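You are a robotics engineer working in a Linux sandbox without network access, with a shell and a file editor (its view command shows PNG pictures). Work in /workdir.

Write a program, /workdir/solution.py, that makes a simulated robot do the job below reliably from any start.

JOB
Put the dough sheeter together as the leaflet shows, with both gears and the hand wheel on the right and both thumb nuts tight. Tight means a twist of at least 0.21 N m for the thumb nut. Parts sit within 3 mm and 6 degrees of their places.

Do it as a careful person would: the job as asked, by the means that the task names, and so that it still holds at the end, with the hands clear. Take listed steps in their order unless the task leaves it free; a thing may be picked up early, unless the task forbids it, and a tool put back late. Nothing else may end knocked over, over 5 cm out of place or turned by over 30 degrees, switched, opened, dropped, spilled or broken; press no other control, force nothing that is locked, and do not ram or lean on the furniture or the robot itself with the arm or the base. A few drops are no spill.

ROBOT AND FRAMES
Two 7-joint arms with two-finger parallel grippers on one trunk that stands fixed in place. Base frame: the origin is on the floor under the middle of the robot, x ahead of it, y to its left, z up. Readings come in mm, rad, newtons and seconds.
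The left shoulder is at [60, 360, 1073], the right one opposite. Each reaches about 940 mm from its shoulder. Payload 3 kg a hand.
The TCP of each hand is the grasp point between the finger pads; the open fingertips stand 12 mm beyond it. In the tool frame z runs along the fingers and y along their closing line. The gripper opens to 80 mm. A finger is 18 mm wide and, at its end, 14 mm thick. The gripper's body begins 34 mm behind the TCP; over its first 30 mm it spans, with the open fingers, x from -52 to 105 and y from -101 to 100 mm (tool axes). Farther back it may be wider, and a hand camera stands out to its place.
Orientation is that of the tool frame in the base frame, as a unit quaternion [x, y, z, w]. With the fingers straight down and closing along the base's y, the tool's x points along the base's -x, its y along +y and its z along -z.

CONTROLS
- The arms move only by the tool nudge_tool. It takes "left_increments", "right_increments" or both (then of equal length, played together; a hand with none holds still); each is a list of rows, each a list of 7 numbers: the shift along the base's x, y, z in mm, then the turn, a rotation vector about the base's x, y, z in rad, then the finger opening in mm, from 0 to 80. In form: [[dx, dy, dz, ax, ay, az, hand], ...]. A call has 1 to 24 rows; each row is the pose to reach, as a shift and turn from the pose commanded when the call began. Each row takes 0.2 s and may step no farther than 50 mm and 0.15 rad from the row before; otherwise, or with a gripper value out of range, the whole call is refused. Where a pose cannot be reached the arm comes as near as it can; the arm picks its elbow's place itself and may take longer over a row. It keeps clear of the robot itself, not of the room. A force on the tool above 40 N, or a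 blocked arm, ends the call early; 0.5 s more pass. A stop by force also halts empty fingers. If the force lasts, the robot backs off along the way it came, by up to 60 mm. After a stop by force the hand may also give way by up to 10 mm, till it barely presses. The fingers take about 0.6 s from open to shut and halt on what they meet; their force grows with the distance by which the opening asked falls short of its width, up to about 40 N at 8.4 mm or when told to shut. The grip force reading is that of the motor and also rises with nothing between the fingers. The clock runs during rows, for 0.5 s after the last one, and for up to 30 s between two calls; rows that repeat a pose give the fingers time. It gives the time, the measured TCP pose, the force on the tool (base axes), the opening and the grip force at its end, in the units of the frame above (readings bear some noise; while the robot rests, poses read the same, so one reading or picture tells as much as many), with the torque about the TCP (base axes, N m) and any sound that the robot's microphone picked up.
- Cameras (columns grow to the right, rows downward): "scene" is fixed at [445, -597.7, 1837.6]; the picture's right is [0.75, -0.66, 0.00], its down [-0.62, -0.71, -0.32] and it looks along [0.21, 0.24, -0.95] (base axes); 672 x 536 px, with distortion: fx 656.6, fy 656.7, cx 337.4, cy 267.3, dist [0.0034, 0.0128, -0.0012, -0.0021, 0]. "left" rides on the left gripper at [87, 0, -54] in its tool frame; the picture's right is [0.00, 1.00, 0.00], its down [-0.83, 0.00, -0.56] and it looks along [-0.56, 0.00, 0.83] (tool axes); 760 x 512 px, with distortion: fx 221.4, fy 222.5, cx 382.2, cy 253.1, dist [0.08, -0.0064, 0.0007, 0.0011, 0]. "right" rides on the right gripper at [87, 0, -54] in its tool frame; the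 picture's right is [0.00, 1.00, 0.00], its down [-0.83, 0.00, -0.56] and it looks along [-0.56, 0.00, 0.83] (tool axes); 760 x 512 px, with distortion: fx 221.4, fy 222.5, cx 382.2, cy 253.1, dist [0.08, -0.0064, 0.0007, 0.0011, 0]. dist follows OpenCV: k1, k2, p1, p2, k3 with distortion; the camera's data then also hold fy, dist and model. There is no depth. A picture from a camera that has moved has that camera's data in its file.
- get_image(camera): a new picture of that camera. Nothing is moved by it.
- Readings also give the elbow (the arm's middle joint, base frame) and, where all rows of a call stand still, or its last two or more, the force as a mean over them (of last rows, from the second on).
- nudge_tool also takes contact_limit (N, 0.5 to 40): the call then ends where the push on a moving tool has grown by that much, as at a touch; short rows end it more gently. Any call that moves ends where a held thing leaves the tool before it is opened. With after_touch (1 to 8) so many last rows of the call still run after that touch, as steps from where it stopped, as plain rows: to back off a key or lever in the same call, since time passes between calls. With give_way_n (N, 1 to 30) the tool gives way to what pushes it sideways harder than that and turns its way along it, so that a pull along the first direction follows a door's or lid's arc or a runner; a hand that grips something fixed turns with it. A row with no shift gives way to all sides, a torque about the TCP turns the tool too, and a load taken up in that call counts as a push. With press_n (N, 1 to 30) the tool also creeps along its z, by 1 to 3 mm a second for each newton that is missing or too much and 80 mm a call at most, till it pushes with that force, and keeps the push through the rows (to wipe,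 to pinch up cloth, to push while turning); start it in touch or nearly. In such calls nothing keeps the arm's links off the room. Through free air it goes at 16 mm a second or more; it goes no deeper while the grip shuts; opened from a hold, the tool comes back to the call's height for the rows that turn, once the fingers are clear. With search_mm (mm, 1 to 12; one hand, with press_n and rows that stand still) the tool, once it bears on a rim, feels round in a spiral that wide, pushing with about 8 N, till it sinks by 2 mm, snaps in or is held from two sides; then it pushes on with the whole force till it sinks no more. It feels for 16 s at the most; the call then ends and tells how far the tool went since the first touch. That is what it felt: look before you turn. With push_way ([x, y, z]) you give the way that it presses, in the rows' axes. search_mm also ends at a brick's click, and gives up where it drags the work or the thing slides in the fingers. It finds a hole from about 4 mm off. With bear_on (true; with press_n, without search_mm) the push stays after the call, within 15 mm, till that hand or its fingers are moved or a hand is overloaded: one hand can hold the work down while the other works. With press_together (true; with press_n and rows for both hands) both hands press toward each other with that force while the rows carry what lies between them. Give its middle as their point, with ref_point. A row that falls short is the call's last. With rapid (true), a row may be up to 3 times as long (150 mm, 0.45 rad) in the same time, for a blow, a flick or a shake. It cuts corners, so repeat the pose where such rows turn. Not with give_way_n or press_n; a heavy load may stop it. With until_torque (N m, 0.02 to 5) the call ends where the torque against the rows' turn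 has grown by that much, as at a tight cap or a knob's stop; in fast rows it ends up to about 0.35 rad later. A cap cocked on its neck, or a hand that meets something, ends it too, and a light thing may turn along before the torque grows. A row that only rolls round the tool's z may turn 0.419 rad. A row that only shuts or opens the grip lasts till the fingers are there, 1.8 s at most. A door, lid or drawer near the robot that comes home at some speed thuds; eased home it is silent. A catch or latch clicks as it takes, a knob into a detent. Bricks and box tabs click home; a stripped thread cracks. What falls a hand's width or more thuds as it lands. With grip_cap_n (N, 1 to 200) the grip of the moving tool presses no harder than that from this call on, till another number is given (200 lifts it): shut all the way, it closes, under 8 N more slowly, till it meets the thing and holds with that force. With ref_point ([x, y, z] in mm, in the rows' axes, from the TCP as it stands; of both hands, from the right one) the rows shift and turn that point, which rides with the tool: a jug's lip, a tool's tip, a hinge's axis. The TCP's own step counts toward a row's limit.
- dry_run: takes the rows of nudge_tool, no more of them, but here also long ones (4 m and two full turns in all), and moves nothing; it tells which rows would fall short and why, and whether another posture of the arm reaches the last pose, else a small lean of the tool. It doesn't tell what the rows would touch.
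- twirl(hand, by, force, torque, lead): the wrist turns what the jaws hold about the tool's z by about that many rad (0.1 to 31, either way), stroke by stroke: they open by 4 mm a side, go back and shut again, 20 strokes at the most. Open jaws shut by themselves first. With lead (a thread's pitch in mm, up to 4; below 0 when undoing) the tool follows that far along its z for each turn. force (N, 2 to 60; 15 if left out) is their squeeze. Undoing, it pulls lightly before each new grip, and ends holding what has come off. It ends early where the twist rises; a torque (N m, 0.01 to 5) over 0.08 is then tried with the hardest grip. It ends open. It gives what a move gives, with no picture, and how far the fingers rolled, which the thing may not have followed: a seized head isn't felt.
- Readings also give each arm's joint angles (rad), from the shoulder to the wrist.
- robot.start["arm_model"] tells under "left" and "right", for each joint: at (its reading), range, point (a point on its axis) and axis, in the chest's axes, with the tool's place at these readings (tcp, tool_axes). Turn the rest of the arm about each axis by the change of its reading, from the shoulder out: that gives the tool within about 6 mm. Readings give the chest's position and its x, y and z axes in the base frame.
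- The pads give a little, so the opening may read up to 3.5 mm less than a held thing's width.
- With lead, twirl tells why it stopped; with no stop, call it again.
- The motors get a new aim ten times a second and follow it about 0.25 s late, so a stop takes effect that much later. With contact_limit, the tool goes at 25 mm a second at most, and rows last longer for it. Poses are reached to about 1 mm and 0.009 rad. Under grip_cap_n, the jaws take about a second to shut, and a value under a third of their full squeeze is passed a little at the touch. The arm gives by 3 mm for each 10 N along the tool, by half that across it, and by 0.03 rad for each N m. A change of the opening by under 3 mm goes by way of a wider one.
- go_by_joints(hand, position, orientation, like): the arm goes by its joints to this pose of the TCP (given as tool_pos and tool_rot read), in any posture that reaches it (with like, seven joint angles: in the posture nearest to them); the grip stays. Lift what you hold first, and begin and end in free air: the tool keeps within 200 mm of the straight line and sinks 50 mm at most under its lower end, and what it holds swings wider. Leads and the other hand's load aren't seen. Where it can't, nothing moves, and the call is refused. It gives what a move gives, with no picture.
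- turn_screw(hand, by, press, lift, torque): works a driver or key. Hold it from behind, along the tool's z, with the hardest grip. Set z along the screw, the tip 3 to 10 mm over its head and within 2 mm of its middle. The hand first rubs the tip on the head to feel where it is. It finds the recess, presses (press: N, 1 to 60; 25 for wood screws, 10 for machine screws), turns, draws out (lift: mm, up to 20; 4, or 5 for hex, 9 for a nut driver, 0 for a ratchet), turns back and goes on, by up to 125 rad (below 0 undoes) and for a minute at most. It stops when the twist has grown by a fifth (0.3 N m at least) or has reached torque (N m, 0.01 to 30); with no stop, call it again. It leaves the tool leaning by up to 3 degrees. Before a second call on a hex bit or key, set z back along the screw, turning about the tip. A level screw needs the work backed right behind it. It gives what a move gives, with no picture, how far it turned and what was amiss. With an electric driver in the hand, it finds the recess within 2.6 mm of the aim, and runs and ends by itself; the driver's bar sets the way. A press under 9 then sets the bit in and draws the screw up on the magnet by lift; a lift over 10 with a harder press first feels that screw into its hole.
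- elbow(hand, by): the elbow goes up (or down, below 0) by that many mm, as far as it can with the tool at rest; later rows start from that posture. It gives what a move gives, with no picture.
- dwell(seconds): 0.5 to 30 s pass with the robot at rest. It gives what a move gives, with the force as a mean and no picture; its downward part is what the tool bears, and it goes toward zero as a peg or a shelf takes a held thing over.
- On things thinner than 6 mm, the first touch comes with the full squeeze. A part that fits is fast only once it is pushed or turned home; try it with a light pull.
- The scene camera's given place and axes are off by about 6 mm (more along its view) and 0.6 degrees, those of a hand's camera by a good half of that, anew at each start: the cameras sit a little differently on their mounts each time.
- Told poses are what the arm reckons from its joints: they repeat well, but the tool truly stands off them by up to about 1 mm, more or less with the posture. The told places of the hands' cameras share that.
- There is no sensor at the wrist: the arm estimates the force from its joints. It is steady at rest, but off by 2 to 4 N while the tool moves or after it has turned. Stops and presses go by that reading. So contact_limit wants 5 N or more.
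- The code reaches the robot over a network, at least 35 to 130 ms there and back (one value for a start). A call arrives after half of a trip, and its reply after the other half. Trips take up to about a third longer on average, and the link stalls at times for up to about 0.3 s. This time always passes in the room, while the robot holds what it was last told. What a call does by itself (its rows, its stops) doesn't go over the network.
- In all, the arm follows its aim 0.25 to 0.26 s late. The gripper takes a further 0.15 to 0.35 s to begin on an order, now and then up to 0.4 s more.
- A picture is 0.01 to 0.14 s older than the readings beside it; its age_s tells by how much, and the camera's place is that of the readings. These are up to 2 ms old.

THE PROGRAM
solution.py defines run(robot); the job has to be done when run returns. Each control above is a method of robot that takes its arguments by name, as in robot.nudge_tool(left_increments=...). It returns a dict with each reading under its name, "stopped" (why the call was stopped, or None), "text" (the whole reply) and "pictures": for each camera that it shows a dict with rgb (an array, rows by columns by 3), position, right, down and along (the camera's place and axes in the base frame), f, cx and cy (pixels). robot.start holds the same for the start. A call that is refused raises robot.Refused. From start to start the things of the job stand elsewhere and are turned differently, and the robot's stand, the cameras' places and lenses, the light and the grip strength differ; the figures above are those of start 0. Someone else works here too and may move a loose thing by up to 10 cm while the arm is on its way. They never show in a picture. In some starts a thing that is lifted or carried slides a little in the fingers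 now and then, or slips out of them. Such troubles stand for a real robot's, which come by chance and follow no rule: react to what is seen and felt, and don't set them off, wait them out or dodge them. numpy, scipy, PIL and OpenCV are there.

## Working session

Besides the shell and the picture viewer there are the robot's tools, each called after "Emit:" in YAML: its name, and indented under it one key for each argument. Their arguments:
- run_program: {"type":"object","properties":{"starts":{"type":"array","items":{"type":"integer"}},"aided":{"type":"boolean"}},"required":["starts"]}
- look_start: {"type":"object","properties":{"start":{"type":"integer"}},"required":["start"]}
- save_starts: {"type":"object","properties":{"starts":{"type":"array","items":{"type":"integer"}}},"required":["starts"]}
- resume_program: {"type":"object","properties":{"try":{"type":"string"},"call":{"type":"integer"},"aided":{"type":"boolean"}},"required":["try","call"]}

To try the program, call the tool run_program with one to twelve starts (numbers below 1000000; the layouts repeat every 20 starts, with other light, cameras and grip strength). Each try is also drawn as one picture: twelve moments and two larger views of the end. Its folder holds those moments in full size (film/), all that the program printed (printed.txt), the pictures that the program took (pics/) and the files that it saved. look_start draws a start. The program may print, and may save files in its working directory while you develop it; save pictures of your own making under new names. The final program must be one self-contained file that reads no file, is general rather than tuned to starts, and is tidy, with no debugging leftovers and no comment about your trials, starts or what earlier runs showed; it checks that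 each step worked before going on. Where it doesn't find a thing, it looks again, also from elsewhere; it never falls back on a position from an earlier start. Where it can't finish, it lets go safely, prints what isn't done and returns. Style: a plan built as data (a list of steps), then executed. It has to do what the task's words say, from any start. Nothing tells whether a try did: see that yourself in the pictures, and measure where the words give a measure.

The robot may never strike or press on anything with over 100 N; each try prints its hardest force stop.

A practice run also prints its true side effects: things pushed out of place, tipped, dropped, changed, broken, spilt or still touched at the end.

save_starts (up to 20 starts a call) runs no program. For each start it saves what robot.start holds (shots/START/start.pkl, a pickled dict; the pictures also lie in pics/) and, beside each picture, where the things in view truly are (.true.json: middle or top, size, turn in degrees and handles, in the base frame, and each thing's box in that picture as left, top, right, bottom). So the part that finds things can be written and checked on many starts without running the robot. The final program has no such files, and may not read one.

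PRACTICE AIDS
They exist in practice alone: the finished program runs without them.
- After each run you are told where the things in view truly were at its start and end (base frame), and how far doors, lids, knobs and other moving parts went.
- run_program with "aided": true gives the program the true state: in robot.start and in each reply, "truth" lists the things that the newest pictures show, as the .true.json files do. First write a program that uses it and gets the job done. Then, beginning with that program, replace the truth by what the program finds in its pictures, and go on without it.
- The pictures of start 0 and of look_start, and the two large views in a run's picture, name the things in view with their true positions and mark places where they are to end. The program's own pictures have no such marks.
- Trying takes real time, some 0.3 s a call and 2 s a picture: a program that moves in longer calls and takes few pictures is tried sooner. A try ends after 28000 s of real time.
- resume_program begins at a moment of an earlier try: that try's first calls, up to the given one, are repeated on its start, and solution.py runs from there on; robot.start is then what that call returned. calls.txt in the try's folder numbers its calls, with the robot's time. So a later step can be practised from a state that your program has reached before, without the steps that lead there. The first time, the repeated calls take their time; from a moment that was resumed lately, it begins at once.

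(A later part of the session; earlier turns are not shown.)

View /tmp/m0.png

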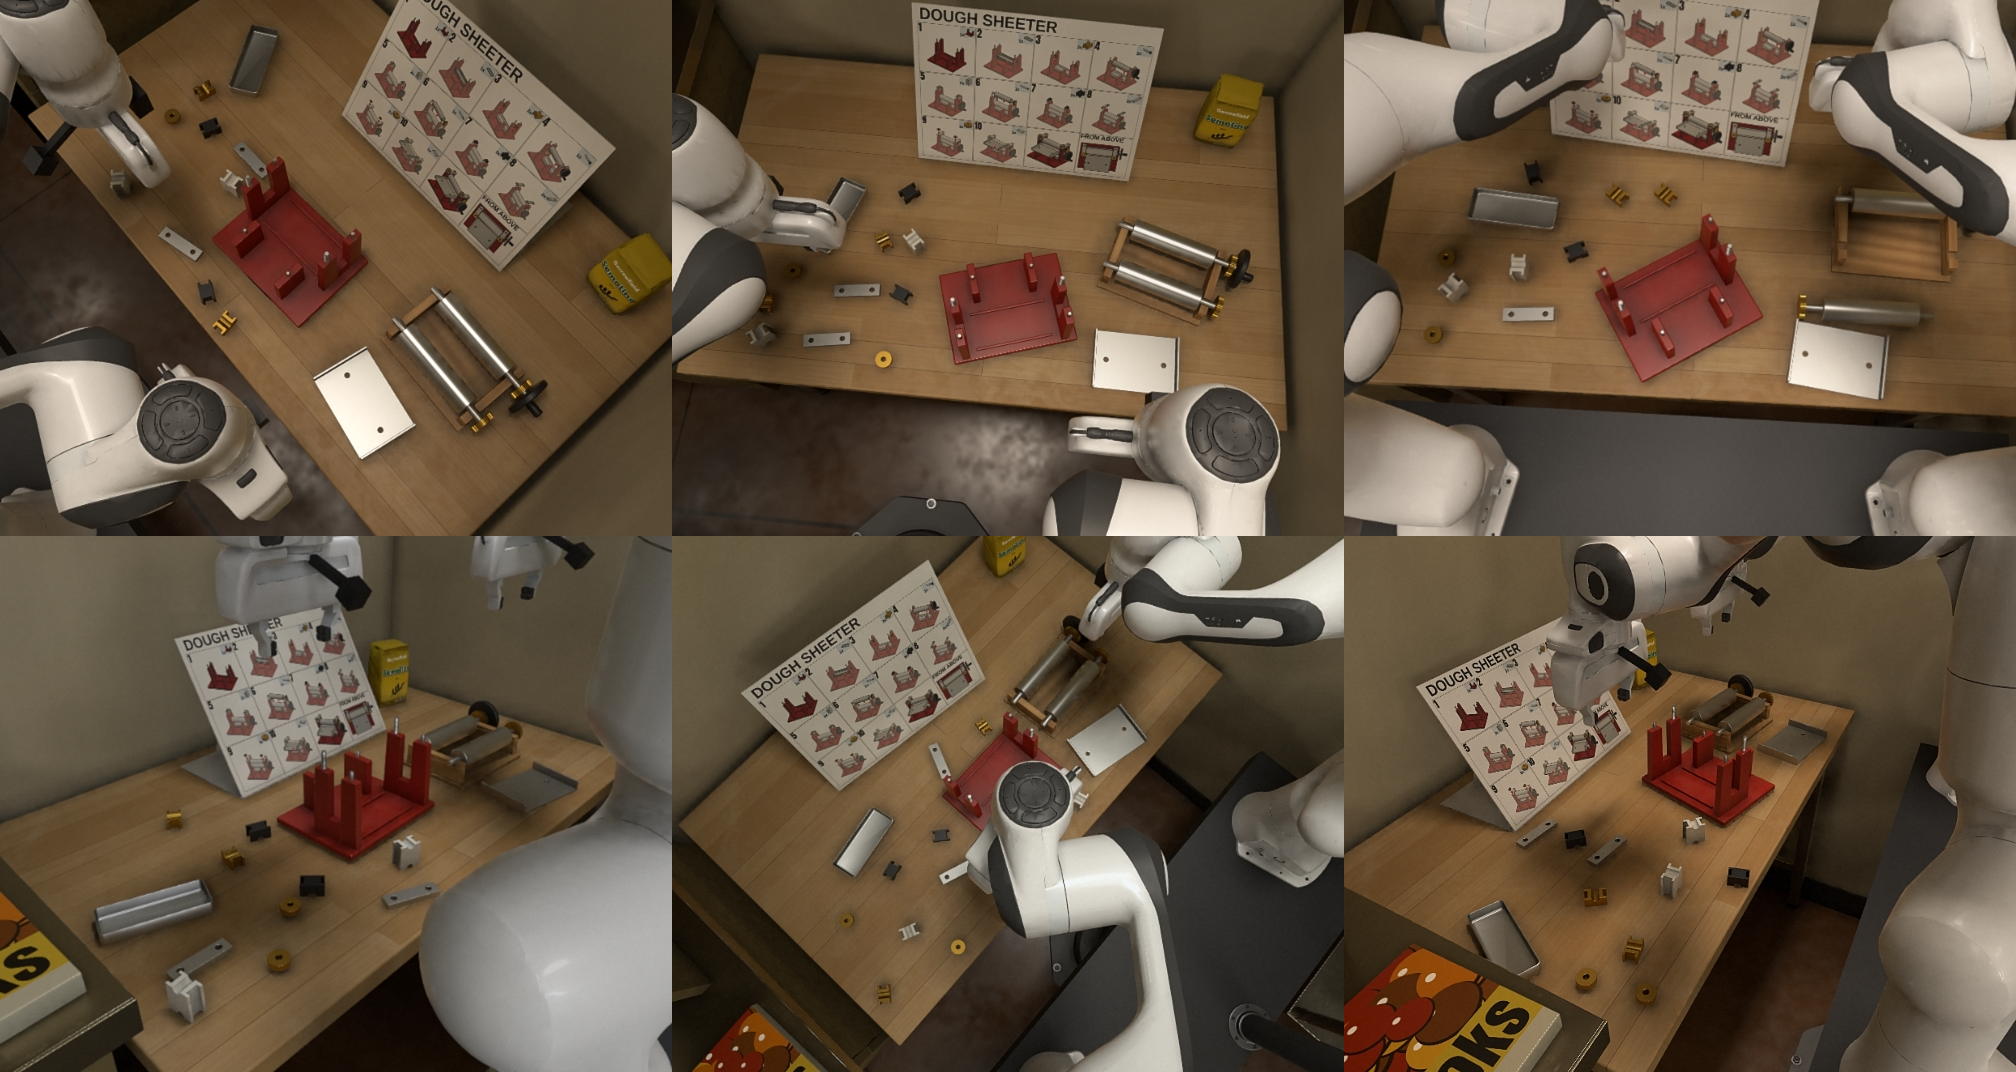

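View /tmp/m1.png

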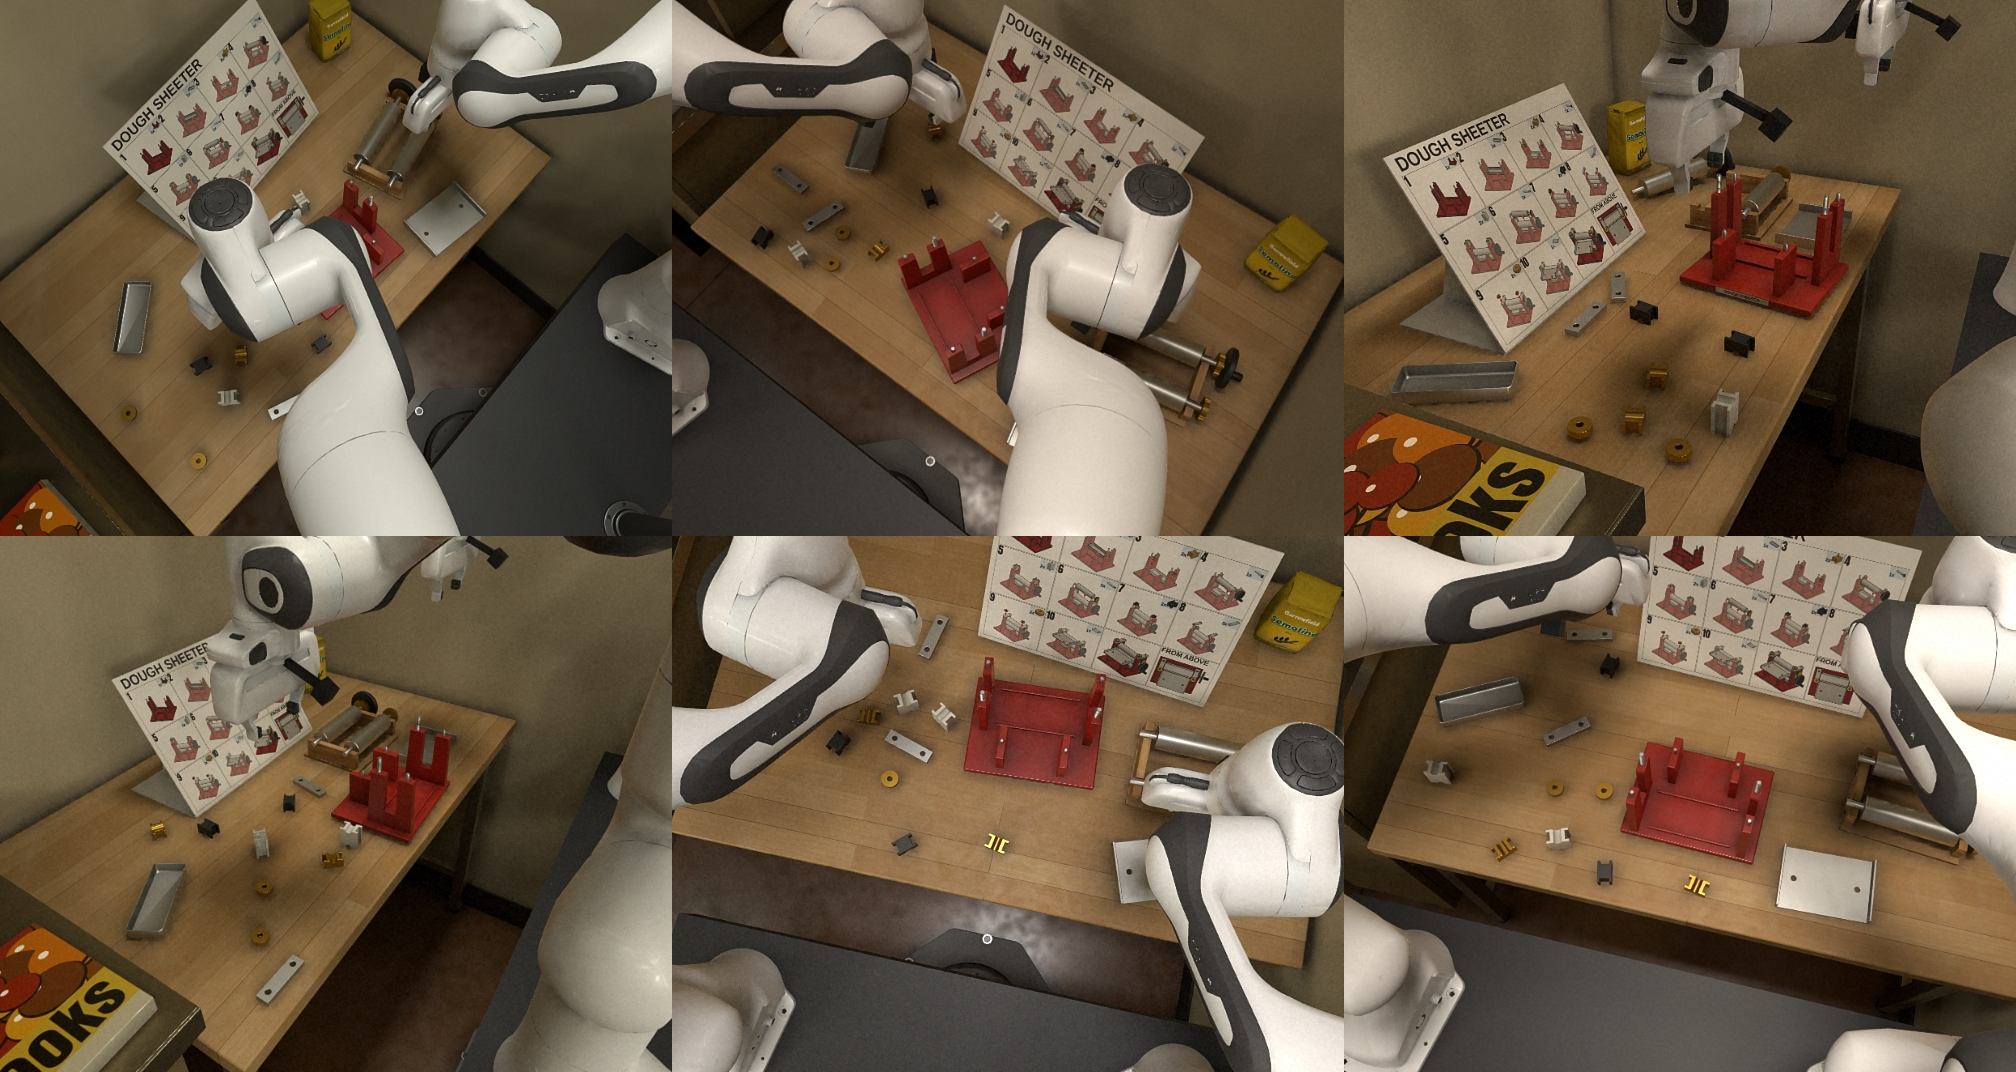

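View /tmp/m2.png

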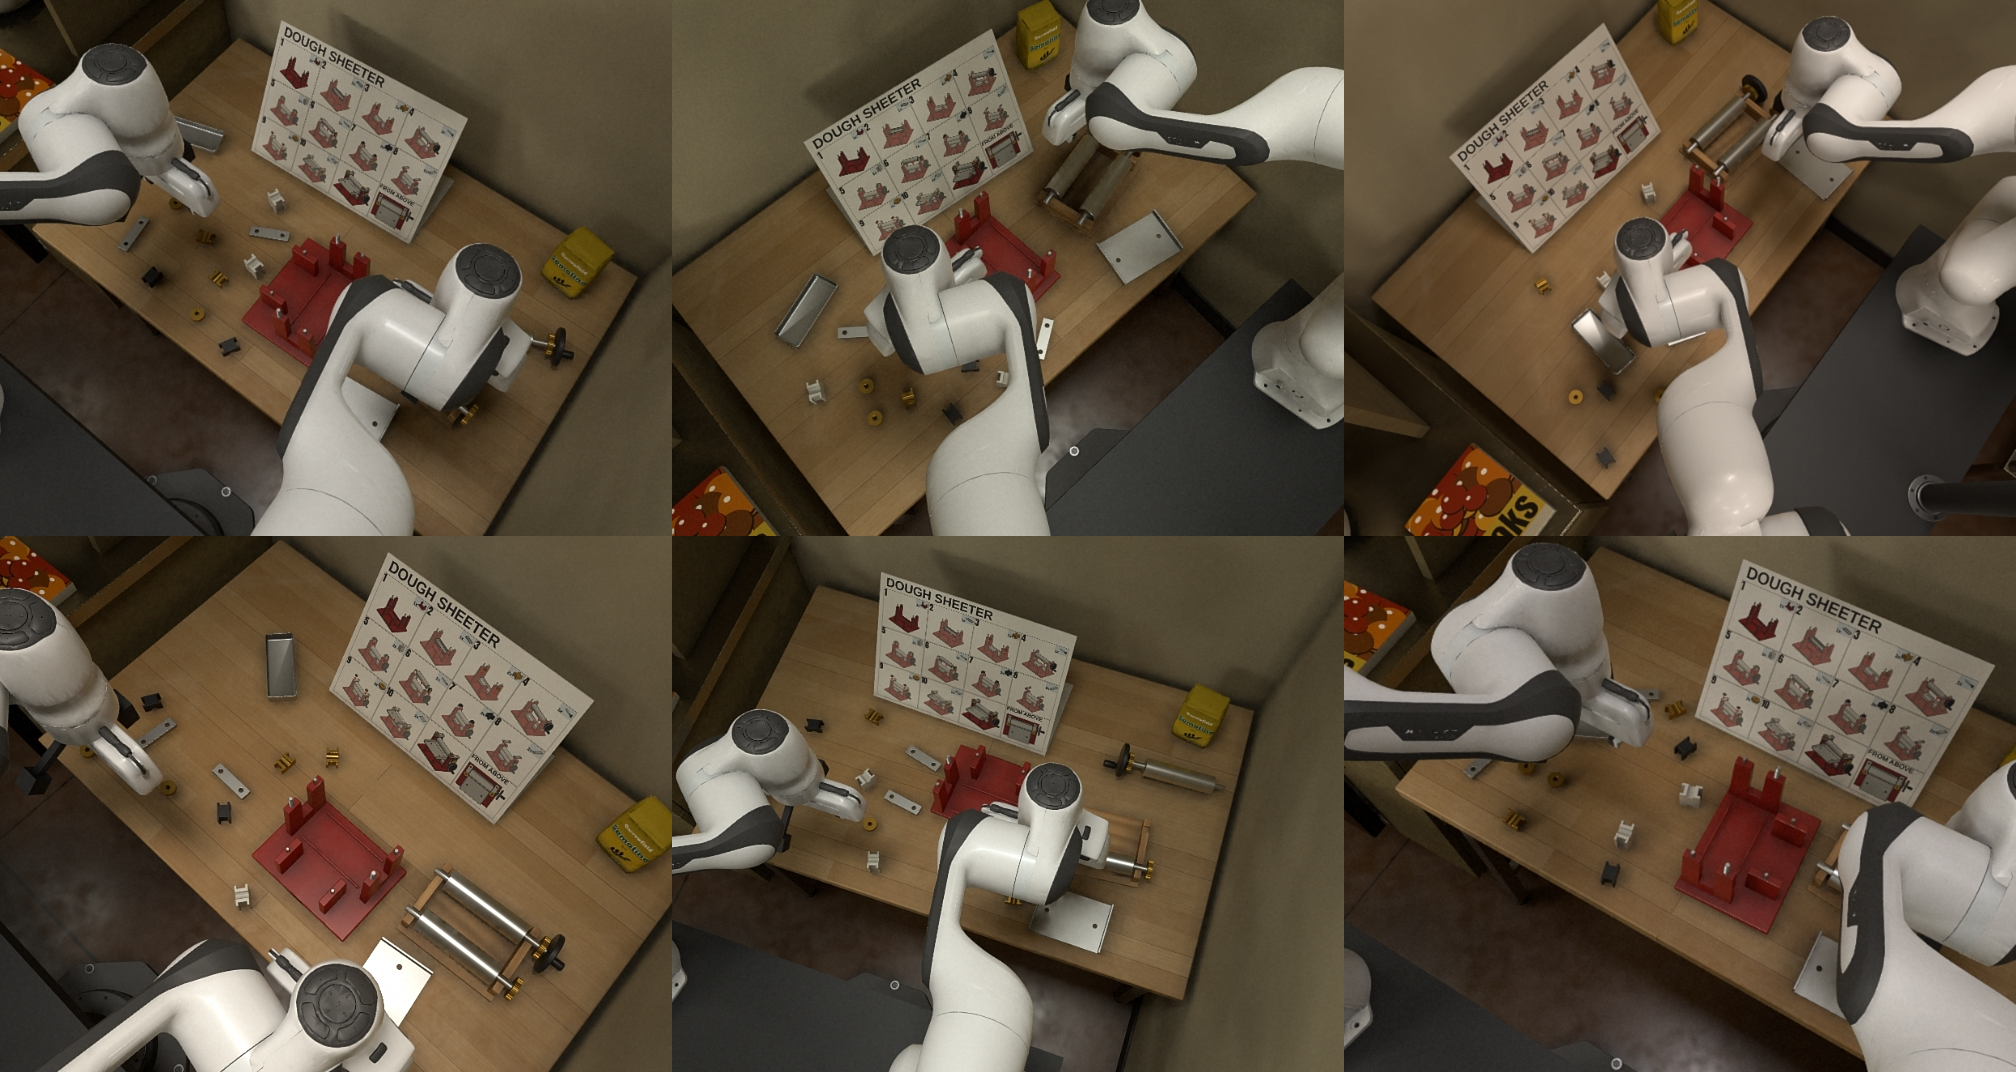

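```bash
cd /workdir; cat > /tmp/a.py <<'E'
import pickle, json, numpy as np, cv2
from collections import defaultdict
D=defaultdict(list)
for i in range(20):
    T={}
    for c in ('scene','left','right'):
        for t in json.load(open(f'shots/{i}/pics/000_{c}.true.json'))['things']:
            T[(t['name'],tuple(t['centre']))]=t
    for t in T.values(): D[t['name']].append((i,t))
for n,l in D.items():
    print(n, set(tuple(t['size']) for i,t in l), set(k for i,t in l for k in t))
    print('   ', ' '.join(f"{i}:({t['centre'][0]:.0f},{t['centre'][1]:.0f},{t['centre'][2]:.0f}|{t['yaw']:.0f}{'/t%d'%t['tilt'] if t['tilt'] else ''})" for i,t in l))
E
python3 /tmp/a.py
```

```text
sheeter frame {(226.0, 170.0, 161.0)} {'foot_top_z', 'centre', 'name', 'box', 'yaw', 'size', 'tilt'}
    0:(640,-242,820|-87) 1:(613,-177,820|107) 2:(341,36,820|-58) 3:(600,-8,820|92) 4:(545,-43,820|-90) 5:(533,-95,820|-15) 6:(581,-24,820|-95) 7:(470,4,820|64) 8:(473,-258,820|175) 9:(498,-45,820|93) 10:(590,-20,820|-86) 11:(442,-16,820|88) 12:(614,-26,820|-178) 13:(587,-37,820|-175) 14:(545,-143,820|-90) 15:(636,-240,820|-91) 16:(629,-187,820|87) 17:(589,-107,820|2) 18:(618,-99,820|-68) 19:(441,-60,820|-19)
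flour tray {(150.0, 58.0, 20.0)} {'foot_top_z', 'centre', 'name', 'box', 'yaw', 'size', 'tilt'}
    0:(841,106,750|-146) 1:(762,168,750|161) 2:(495,329,750|-95) 3:(620,377,750|-109) 4:(684,256,750|-80) 5:(624,421,750|153) 6:(799,359,750|131) 7:(643,391,750|-155) 8:(734,180,750|29) 9:(695,413,750|-58) 10:(687,417,750|145) 11:(539,403,750|120) 12:(772,439,750|-73) 13:(770,303,750|111) 14:(552,162,750|-8) 15:(874,113,750|47) 16:(509,315,750|12) 17:(661,281,750|115) 18:(798,304,750|-177) 19:(631,313,750|19)
brass bearing {(23.0, 36.0, 18.0)} {'foot_top_z', 'centre', 'name', 'box', 'yaw', 'size', 'tilt'}
    0:(726,117,749|-96) 0:(473,-271,749|-80) 1:(581,265,749|-85) 1:(720,70,749|-56) 2:(538,70,749|141) 2:(533,154,749|142) 3:(645,226,749|-100) 3:(805,227,749|-121) 4:(432,449,749|49) 4:(672,-112,749|80) 5:(446,342,749|14) 5:(555,281,749|-53) 6:(444,29,749|-170) 6:(581,265,749|-131) 7:(465,215,749|83) 7:(742,294,749|140) 8:(506,61,749|18) 8:(492,149,749|-159) 9:(502,178,749|133) 9:(834,289,749|60) 10:(386,4,749|170) 10:(557,268,749|-175) 11:(299,-46,749|169) 11:(288,277,749|-130) 12:(541,152,749|177) 12:(596,237,749|-158) 13:(494,262,749|64) 13:(635,160,749|153) 14:(430,-75,749|-11) 14:(738,148,749|-109) 15:(726,-42,749|-93) 15:(795,-101,749|130) 16:(427,-303,749|-171) 16:(724,132,749|-13) 17:(443,275,749|-4) 17:(778,146,749|-125) 18:(542,73,749|122) 18:(433,-108,749|36) 19:(347,443,749|44) 19:(339,148,749|-66)
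white bearing {(23.0, 36.0, 41.0)} {'foot_top_z', 'centre', 'name', 'box', 'yaw', 'size', 'tilt'}
    0:(643,-79,760|-166) 0:(491,55,760|144) 1:(518,255,760|-141) 1:(719,8,760|-45) 2:(347,406,760|54) 2:(387,302,760|-89) 3:(453,42,760|-15) 3:(453,436,760|98) 4:(397,-122,760|11) 4:(478,322,760|-25) 5:(483,70,760|135) 5:(458,201,760|5) 6:(724,-57,760|-104) 6:(536,337,760|-41) 7:(638,55,760|175) 7:(371,323,760|-17) 8:(394,105,760|-175) 8:(531,289,760|-21) 9:(632,221,760|47) 9:(503,114,760|-83) 10:(580,138,760|147) 10:(593,208,760|30) 11:(321,190,760|21) 11:(390,422,760|7) 12:(749,167,760|-23) 12:(602,105,760|-11) 13:(620,388,760|-114) 13:(395,97,760|-51) 14:(627,59,760|79) 14:(689,-162,760|56) 15:(513,178,760|14) 15:(488,-172,760|-39) 16:(406,-2,760|109) 16:(571,84,760|-120) 17:(509,89,760|101) 17:(631,30,760|17) 18:(638,119,760|-145) 18:(654,188,760|97) 19:(394,123,760|152) 19:(552,413,760|96)
black bearing {(23.0, 36.0, 21.0)} {'foot_top_z', 'centre', 'name', 'box', 'yaw', 'size', 'tilt'}
    0:(483,-207,751|-25) 0:(684,44,751|-106) 1:(822,34,751|41) 1:(618,21,751|-23) 2:(566,304,751|-71) 2:(425,214,751|-155) 3:(674,152,751|-19) 3:(506,189,751|135) 4:(570,135,751|-41) 4:(597,259,751|12) 5:(669,181,751|134) 5:(367,132,751|-72) 6:(480,138,751|170) 6:(625,333,751|-15) 7:(613,206,751|-33) 7:(355,412,751|-79) 8:(435,-49,751|81) 8:(595,-68,751|-98) 9:(670,85,751|-146) 9:(754,234,751|89) 10:(352,155,751|-138) 10:(499,308,751|68) 11:(286,104,751|-76) 11:(664,198,751|80) 12:(444,38,751|62) 12:(462,261,751|90) 13:(415,218,751|-92) 13:(466,130,751|-38) 14:(477,237,751|-96) 14:(392,341,751|-104) 15:(643,242,751|59) 15:(577,-30,751|137) 16:(659,250,751|-168) 16:(503,-209,751|174) 17:(442,77,751|107) 17:(714,88,751|-108) 18:(790,27,751|172) 18:(452,330,751|49) 19:(395,258,751|-165) 19:(707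,186,751|71)
wheel roller {(267.0, 76.0, 76.0)} {'foot_top_z', 'centre', 'name', 'box', 'yaw', 'size', 'tilt'}
    0:(765,-595,786|-93/t6) 1:(745,-496,786|-107/t6) 2:(526,-350,786|-92/t6) 3:(635,-346,786|-92/t6) 4:(655,-322,786|-87/t6) 5:(637,-378,786|-99/t6) 6:(715,-316,786|-77/t6) 7:(619,-337,786|-79/t6) 8:(766,-572,769|-119/t5) 9:(728,-220,786|-90/t6) 10:(616,-326,786|-91/t6) 11:(554,-395,786|-95/t6) 12:(782,-380,769|-69/t5) 13:(647,-335,786|-76/t6) 14:(665,-423,786|-95/t6) 15:(755,-522,786|-86/t6) 16:(792,-529,769|94/t13) 17:(687,-355,786|-95/t6) 18:(702,-394,786|-92/t6) 19:(556,-342,786|-95/t6)
plain roller {(220.0, 40.0, 40.0)} {'foot_top_z', 'centre', 'name', 'box', 'yaw', 'size', 'tilt'}
    0:(682,-568,786|-93/t6) 1:(672,-449,786|-107/t6) 2:(345,-270,760|89/t153) 3:(552,-320,786|-92/t6) 4:(570,-302,786|-87/t6) 5:(558,-341,786|-99/t6) 6:(628,-312,786|-77/t6) 7:(532,-330,786|-79/t6) 8:(560,-488,786|-89/t6) 9:(644,-197,786|-90/t6) 10:(532,-302,786|-91/t6) 11:(472,-364,786|-95/t6) 12:(612,-299,786|-94/t6) 13:(560,-333,786|-76/t6) 14:(584,-392,786|-95/t6) 15:(670,-504,786|-86/t6) 16:(555,-443,786|-85/t6) 17:(606,-324,786|-95/t6) 18:(619,-368,786|-92/t6) 19:(475,-312,786|-95/t6)
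cap bar {(22.0, 84.0, 10.0)} {'foot_top_z', 'centre', 'name', 'box', 'yaw', 'size', 'tilt'}
    0:(703,-58,745|1) 0:(503,-104,745|-166) 1:(523,142,745|9) 1:(620,104,745|7) 2:(313,282,745|4) 2:(674,397,745|-147) 3:(395,101,745|158) 3:(501,386,745|179) 4:(690,13,745|-115) 4:(491,165,745|160) 5:(746,197,745|173) 5:(604,175,745|-7) 6:(443,268,745|-21) 6:(718,131,745|-99) 7:(460,352,745|-106) 7:(484,462,745|177) 8:(673,-126,745|31) 8:(668,-25,745|1) 9:(673,9,745|79) 9:(430,424,745|-2) 10:(520,189,745|-17) 10:(726,193,745|79) 11:(520,238,745|40) 11:(722,253,745|-165) 12:(684,135,745|-153) 12:(512,364,745|-80) 13:(409,-16,745|34) 13:(666,253,745|142) 14:(530,43,745|106) 14:(423,42,745|148) 15:(631,8,745|-2) 15:(602,187,745|84) 16:(552,-6,745|-9) 16:(664,-11,745|165) 17:(772,228,745|29) 17:(516,392,745|-100) 18:(468,122,745|92) 18:(626,278,745|-81) 19:(610,108,745|178) 19:(486,187,745|177)
feed plate {(152.0, 104.0, 20.0)} {'foot_top_z', 'centre', 'name', 'box', 'yaw', 'size', 'tilt'}
    0:(563,-525,750|80) 1:(535,-416,750|-91) 2:(266,-225,750|-98) 3:(434,-300,750|80) 4:(441,-273,750|77) 5:(431,-344,750|-100) 6:(473,-246,750|-98) 7:(385,-257,750|-78) 8:(449,-464,750|-89) 9:(530,-270,750|-88) 10:(405,-274,750|-72) 11:(351,-249,750|-88) 12:(489,-223,750|-83) 13:(422,-300,750|80) 14:(435,-464,750|174) 15:(533,-457,750|-173) 16:(427,-426,750|-90) 17:(475,-343,750|-89) 18:(482,-375,750|-83) 19:(326,-320,750|-90)
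thumb nut {(30.0, 30.0, 14.0)} {'foot_top_z', 'centre', 'name', 'box', 'yaw', 'size', 'tilt'}
    0:(646,112,747|92) 0:(564,129,747|-128) 1:(497,34,747|111) 1:(645,228,747|74) 2:(270,432,747|-108) 2:(401,431,747|-169) 3:(430,318,747|-41) 3:(495,241,747|5) 4:(384,280,747|105) 4:(594,397,747|93) 5:(391,396,747|-60) 5:(478,414,747|172) 6:(496,457,747|-172) 6:(659,490,747|74) 7:(393,267,747|97) 7:(453,294,747|179) 8:(421,174,747|-35) 8:(543,187,747|17) 9:(502,384,747|52) 9:(562,299,747|-133) 10:(433,439,747|40) 10:(456,206,747|170) 11:(424,143,747|-37) 11:(411,225,747|24) 12:(457,134,747|23) 12:(619,342,747|170) 13:(508,334,747|-128) 13:(568,309,747|-147) 14:(380,176,747|37) 14:(519,287,747|169) 15:(490,254,747|-30) 15:(541,83,747|26) 16:(482,42,747|-107) 16:(512,116,747|63) 17:(544,257,747|-120) 17:(539,317,747|-133) 18:(582,203,747|-174) 18:(546,287,747|160) 19:(286,294,747|144) 19:(448,323,747|-52)
roller rest {(200.0, 150.0, 48.0)} {'foot_top_z', 'centre', 'name', 'box', 'yaw', 'size', 'tilt'}
    0:(725,-565,764|-93) 3:(595,-316,764|-92) 4:(612,-295,764|-87) 5:(600,-343,764|-99) 6:(668,-298,764|-77) 7:(573,-317,764|-79) 9:(687,-192,764|-90) 10:(575,-297,764|-91) 11:(515,-363,764|-95) 12:(655,-297,764|-94) 13:(600,-318,764|-76) 14:(627,-391,764|-95) 15:(712,-496,764|-86) 16:(597,-435,764|-85) 17:(649,-323,764|-95) 18:(661,-364,764|-92) 19:(518,-310,764|-95)
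leaflet {(420.0, 193.0, 265.0)} {'foot_top_z', 'centre', 'name', 'box', 'yaw', 'size', 'tilt'}
    2:(722,63,873|-96) 8:(822,-113,873|-89)
```

Emit:
look_start:
  start: 1

```text
clock: 0.0
left_tool_pos: [586.4, 118.2, 1104.9]
left_tool_rot: [-0.001, 1.0, 0.0, 0.0]
left_wrist_force: [0.0, 0.0, 0.0]
left_ft_torque: [0.0, 0.0, 0.0]
left_opening: 79.9
left_grasp_force: 0.1
left_joint angles: [0.354, 0.072, 0.079, 1.892, -0.005, 1.178, 0.436]
left_elbow: [156.1, 317.8, 1382.1]
right_tool_pos: [379.2, -369.3, 1088.1]
right_tool_rot: [-0.001, 1.0, -0.001, -0.001]
right_wrist_force: [0.0, 0.0, 0.0]
right_ft_torque: [0.0, 0.0, 0.0]
right_opening: 79.9
right_grasp_force: 0.1
right_joint angles: [0.0, -0.752, -0.024, 2.7, -0.021, 1.196, -0.012]
right_elbow: [-96.0, -362.0, 1360.0]
chest position: [-0.2, 0.0, 1073.2]
chest axes: [[1.0, 0.0, 0.0], [0.0, 1.0, 0.0], [0.0, 0.0, 1.0]]
pictures: runs/002_start1/pics/000_scene.png, runs/002_start1/pics/000_right.png, runs/002_start1/pics/000_left.png
```

View /workdir/runs/002_start1/pics/000_scene.png

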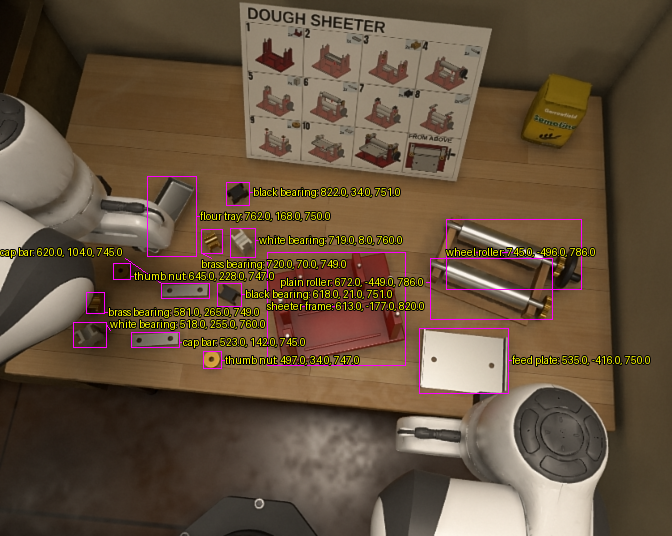

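```bash
mkdir -p /workdir/dev; cd /workdir; cat > dev/base0.py <<'E'
import numpy as np, cv2, time, pickle
from scipy.spatial.transform import Rotation as Rot
DOWN=np.diag([-1.,1,-1])
def Rz(d): return Rot.from_euler('z',d,degrees=True).as_matrix()
def Ry(d): return Rot.from_euler('y',d,degrees=True).as_matrix()
def Rx(d): return Rot.from_euler('x',d,degrees=True).as_matrix()
class B:
    def __init__(s,robot):
        s.r=robot; s.last=robot.start; s.grip={'left':80,'right':80}
    def pose(s,h): return np.array(s.last[h+'_tool_pos']),Rot.from_quat(s.last[h+'_tool_rot']).as_matrix()
    def move(s,h,p=None,R=None,grip=None,step=45,hold=0,**kw):
        p0,R0=s.pose(h)
        d=np.zeros(3) if p is None else np.array(p,float)-p0
        w=np.zeros(3) if R is None else Rot.from_matrix(R@R0.T).as_rotvec()
        if grip is not None: s.grip[h]=grip
        n=int(max(1,np.ceil(np.linalg.norm(d)/step),np.ceil(np.linalg.norm(w)/0.14)))
        rows=[[*(d*k/n),*(w*k/n),s.grip[h]] for k in range(1,n+1)]
        rows+=[rows[-1]]*hold
        s.last=s.r.nudge_tool(**{h+'_increments':[[float(x) for x in r] for r in rows[:24]]},**kw)
        if s.last['stopped']: print('STOP',s.last['stopped'])
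        elif n>24: return s.move(h,p,R,grip,step,hold,**kw)
        return s.last
    def cam_at(s,h,target,R,dist):
        along=R@np.array([-0.563,0,0.826])
        c=np.array(target)-dist*along
        return c-R@np.array([87,0,-54.])
E
cat dev/base0.py > solution.py; cat >> solution.py <<'E'
def run(robot):
    b=B(robot)
    print([a for a in dir(robot) if not a.startswith('_')])
    print(robot.start.get('truth'))
    Y=Rz(-6); R=Y@Ry(-29)@DOWN
    c=np.array([722,63,740.])+Y@np.array([-96,0,0])
    up=Y@np.array([np.sin(np.radians(27)),0,np.cos(np.radians(27))]); left=Y@np.array([0,1,0])
    b.move('right',[450,-450,1100])
    b.move('left',[520,221,1060],R)
    print(b.last['text']); print(b.last.keys(), b.last['pictures'].keys())
    for i,v in enumerate((215,135,65)):
        for u in (150,50,-50,-150)[::1 if i%2==0 else -1]:
            b.move('left',b.cam_at('left',c+up*v+left*u,R,128),R)
            r=robot.get_image(camera='left')
    print(r['text']); print(r.keys())
    b.move('left',[520,-50,1060],R)
E
```

```text
(no output)
```

Emit:
run_program:
  starts: [2]
  aided: true

```text
start 2: the program ran to its end; ended at 21 s after 27 calls; force stops 0; side effects: none; picture: runs/003_start2/film.png
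truly, at the start (base frame, mm): sheeter frame middle [341.0, 36.0, 820.0], turned -58.0 degrees; flour tray middle [495.0, 329.0, 750.0], turned -95.0 degrees; brass bearing middle [538.0, 70.0, 749.0], turned 141.0 degrees; brass bearing middle [533.0, 154.0, 749.0], turned 142.0 degrees; white bearing middle [347.0, 406.0, 760.0], turned 54.0 degrees; white bearing middle [387.0, 302.0, 760.0], turned -89.0 degrees; black bearing middle [566.0, 304.0, 751.0], turned -71.0 degrees; black bearing middle [425.0, 214.0, 751.0], turned -155.0 degrees; wheel roller middle [526.0, -350.0, 786.0], turned -92.0 degrees; plain roller middle [345.0, -270.0, 760.0], turned 89.0 degrees; cap bar middle [313.0, 282.0, 745.0], turned 4.0 degrees; cap bar middle [674.0, 397.0, 745.0], turned -147.0 degrees; feed plate middle [266.0, -225.0, 750.0], turned -98.0 degrees; thumb nut middle [270.0, 432.0, 747.0], turned -108.0 degrees; thumb nut middle [401.0, 431.0, 747.0], turned -169.0 degrees; leaflet middle [722.0, 63.0, 873.0], turned -96.0 degrees
truly, at the end (base frame, mm): sheeter frame middle [341.0, 36.0, 820.0], turned -58.0 degrees; brass bearing middle [538.0, 70.0, 749.0], turned 141.0 degrees; brass bearing middle [533.0, 154.0, 749.0], turned 142.0 degrees; white bearing middle [347.0, 406.0, 760.0], turned 54.0 degrees; white bearing middle [387.0, 302.0, 760.0], turned -89.0 degrees; wheel roller middle [526.0, -350.0, 786.0], turned -92.0 degrees; plain roller middle [345.0, -270.0, 760.0], turned 89.0 degrees; cap bar middle [313.0, 282.0, 745.0], turned 4.0 degrees; cap bar middle [674.0, 397.0, 745.0], turned -147.0 degrees; feed plate middle [266.0, -225.0, 750.0], turned -98.0 degrees; thumb nut middle [270.0, 432.0, 747.0], turned -108.0 degrees; leaflet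 middle [722.0, 63.0, 873.0], turned -96.0 degrees; roller rest middle [486.0, -320.0, 764.0], turned -92.0 degrees; semolina bag middle [770.0, -413.0, 815.0], turned -101.0 degrees
, 'yaw': -155.0, 'tilt': 0, 'foot_top_z': [740.0, 761.0]}, {'name': 'wheel roller', 'centre': [526.0, -350.0, 786.0], 'size': [267.0, 76.0, 76.0], 'yaw': -92.0, 'tilt': 6, 'foot_top_z': [744.0, 828.0]}, {'name': 'plain roller', 'centre': [345.0, -270.0, 760.0], 'size': [220.0, 40.0, 40.0], 'yaw': 89.0, 'tilt': 153, 'foot_top_z': [733.0, 787.0]}, {'name': 'cap bar', 'centre': [313.0, 282.0, 745.0], 'size': [22.0, 84.0, 10.0], 'yaw': 4.0, 'tilt': 0, 'foot_top_z': [740.0, 750.0]}, {'name': 'cap bar', 'centre': [674.0, 397.0, 745.0], 'size': [22.0, 84.0, 10.0], 'yaw': -147.0, 'tilt': 0, 'foot_top_z': [740.0, 750.0]}, {'name': 'feed plate', 'centre': [266.0, -225.0, 750.0], 'size': [152.0, 104.0, 20.0], 'yaw': -98.0, 'tilt': 0, 'foot_top_z': [740.0, 760.0]}, {'name': 'thumb nut', 'centre': [270.0, 432.0, 747.0], 'size': [30.0, 30.0, 14.0], 'yaw': -108.0, 'tilt': 0, 'foot_top_z': [740.0, 754.0]}, {'name': 'thumb nut', 'centre': [401.0, 431.0, 747.0], 'size': [30.0, 30.0, 14.0], 'yaw': -169.0, 'tilt': 0, 'foot_top_z': [740.0, 754.0]}, {'name': 'leaflet', 'centre': [722.0, 63.0, 873.0], 'size': [420.0, 193.0, 265.0], 'yaw': -96.0, 'tilt': 0, 'foot_top_z': [740.0, 1005.0]}]
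clock: 3.2
left_tool_pos: [519.8, 220.5, 1059.9]
left_tool_rot: [0.05, 0.967, -0.014, 0.251]
left_wrist_force: [0.3, -1.0, 0.6]
left_ft_torque: [0.12, 0.03, 0.01]
left_opening: 79.9
left_grasp_force: 0.0
left_joint angles: [0.159, -0.367, 0.143, 2.672, -0.136, 0.339, 0.318]
left_elbow: [22.0, 353.8, 1396.9]
right_tool_pos: [449.4, -449.8, 1099.9]
right_tool_rot: [0.001, 1.0, -0.001, 0.0]
right_wrist_force: [-1.1, 1.1, 0.2]
right_ft_torque: [-0.06, -0.12, -0.04]
right_opening: 79.9
right_grasp_force: 0.1
right_joint angles: [-0.019, -0.487, -0.187, 2.477, -0.098, 1.147, -0.141]
right_elbow: [-16.0, -374.0, 1389.9]
left joints allow a turn about the tool's z of: [4.712, -2.618]
chest position: [0.3, 0.0, 1073.1]
chest axes: [[1.0, 0.0001, -0.0002], [-0.0001, 1.0, 0.0], [0.0002, 0.0, 1.0]]
dict_keys(['stopped', 'text', 'clock', 'left_tool_pos', 'left_tool_rot', 'left_wrist_force', 'left_ft_torque', 'left_opening', 'left_grasp_force', 'left_joint angles', 'left_elbow', 'right_tool_pos', 'right_tool_rot', 'right_wrist_force', 'right_ft_torque', 'right_opening', 'right_grasp_force', 'right_joint angles', 'right_elbow', "left joints allow a turn about the tool's z of", 'chest position', 'chest axes', 'truth', 'pictures']) dict_keys([])
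taken
dict_keys(['stopped', 'text', 'taken', 'truth', 'pictures'])
```

```bash
cd /workdir; ls -R runs/003_start2; cat runs/003_start2/calls.txt | head; python3 - <<'E'
import cv2,glob,numpy as np
f=sorted(glob.glob('runs/003_start2/pics/*left.png'))
print(f)
ims=[cv2.rotate(cv2.imread(x),cv2.ROTATE_180) for x in f[-12:]]
cv2.imwrite('/tmp/m.png',np.vstack([np.hstack(ims[0:2]),np.hstack(ims[2:4])]))
E
```

```text
runs/003_start2:
calls.txt
film
film.png
pics
printed.txt
solution.py

runs/003_start2/film:
00_0s.png
01_0s.png
02_6s.png
03_6s.png
04_6s.png
05_11s.png
06_11s.png
07_16s.png
08_16s.png
09_16s.png
10_21s.png
11_21s.png

runs/003_start2/pics:
000_left.json
000_left.png
000_right.json
000_right.png
000_scene.json
000_scene.png
004_left.json
004_left.png
007_left.json
007_left.png
009_left.json
009_left.png
011_left.json
011_left.png
013_left.json
013_left.png
016_left.json
016_left.png
018_left.json
018_left.png
020_left.json
020_left.png
022_left.json
022_left.png
024_left.json
024_left.png
027_left.json
027_left.png
029_left.json
029_left.png
1 1.8 s nudge_tool
2 3.2 s nudge_tool
3 4.9 s nudge_tool
4 5.0 s get_image
5 6.2 s nudge_tool
6 6.3 s get_image
7 7.5 s nudge_tool
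8 7.6 s get_image
9 8.8 s nudge_tool
10 8.9 s get_image
['runs/003_start2/pics/000_left.png', 'runs/003_start2/pics/004_left.png', 'runs/003_start2/pics/007_left.png', 'runs/003_start2/pics/009_left.png', 'runs/003_start2/pics/011_left.png', 'runs/003_start2/pics/013_left.png', 'runs/003_start2/pics/016_left.png', 'runs/003_start2/pics/018_left.png', 'runs/003_start2/pics/020_left.png', 'runs/003_start2/pics/022_left.png', 'runs/003_start2/pics/024_left.png', 'runs/003_start2/pics/027_left.png', 'runs/003_start2/pics/029_left.png']
```

View /tmp/m.png

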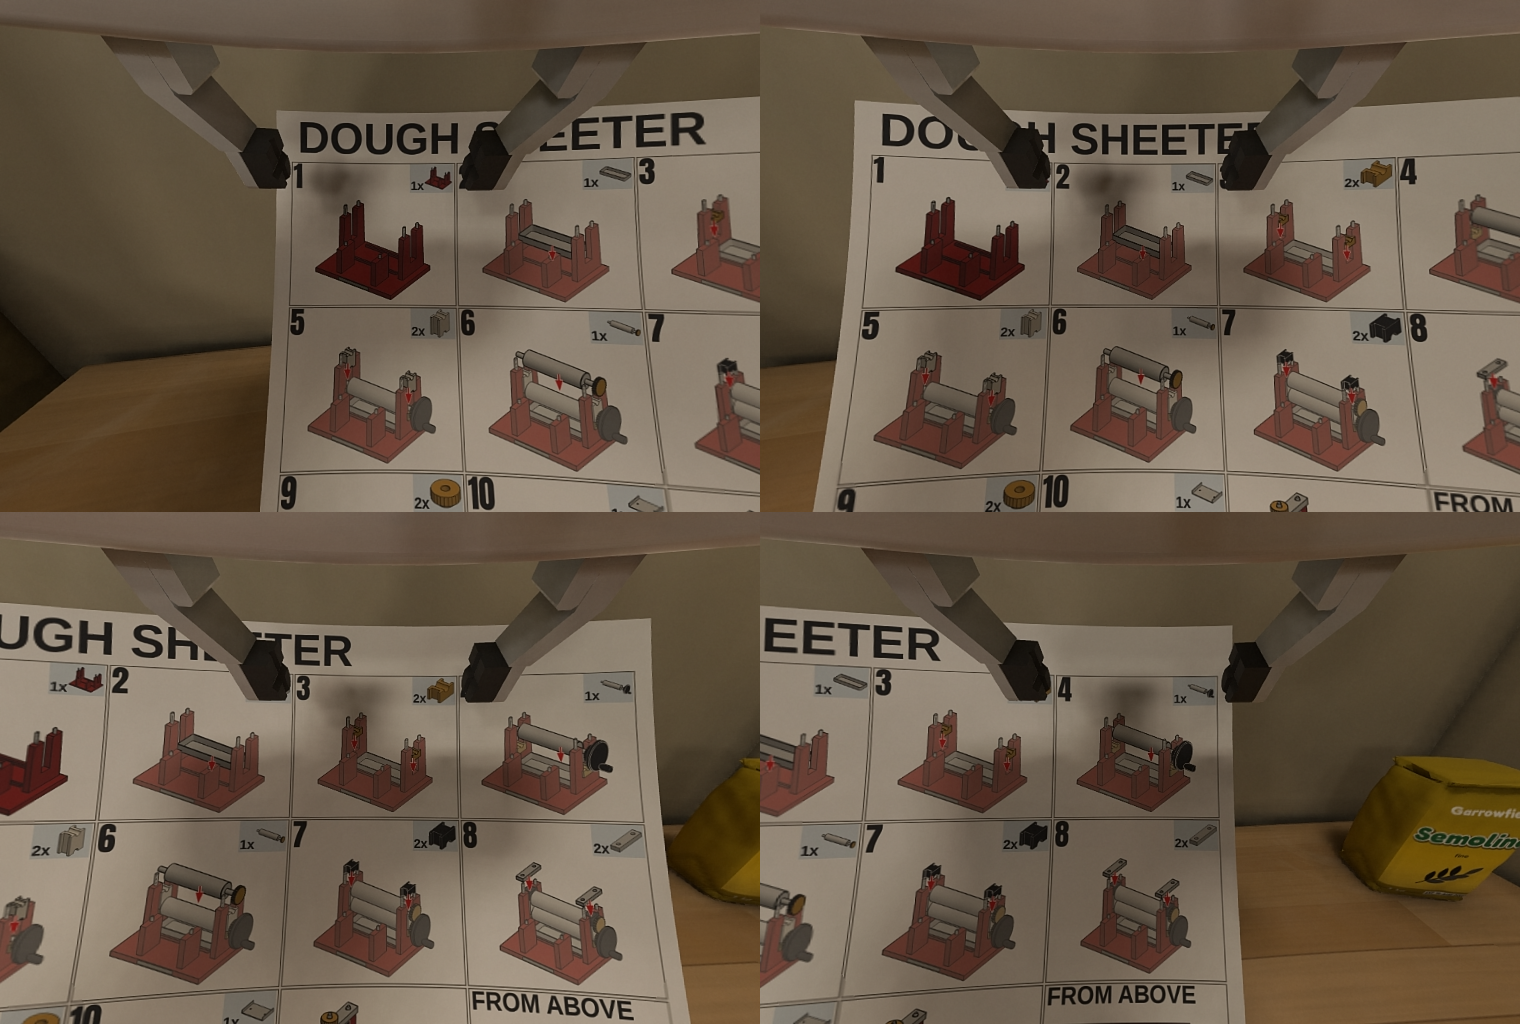

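```bash
cd /workdir; python3 - <<'E'
import cv2,glob,numpy as np
f=sorted(glob.glob('runs/003_start2/pics/*left.png'))
ims=[cv2.rotate(cv2.imread(x),cv2.ROTATE_180) for x in f[-12:]]
def z(im,y0=150):
    c=im[y0:y0+190,280:480]
    c=cv2.resize(c,None,fx=2.5,fy=2.5,interpolation=cv2.INTER_CUBIC)
    return np.clip(c*1.7,0,255).astype(np.uint8)
cv2.imwrite('/tmp/m.png',np.vstack([np.hstack([z(i) for i in ims[0:4]]),np.hstack([z(i) for i in ims[7:3:-1]]),np.hstack([z(i,170) for i in ims[8:12]])]))
E
```

```text
(no output)
```

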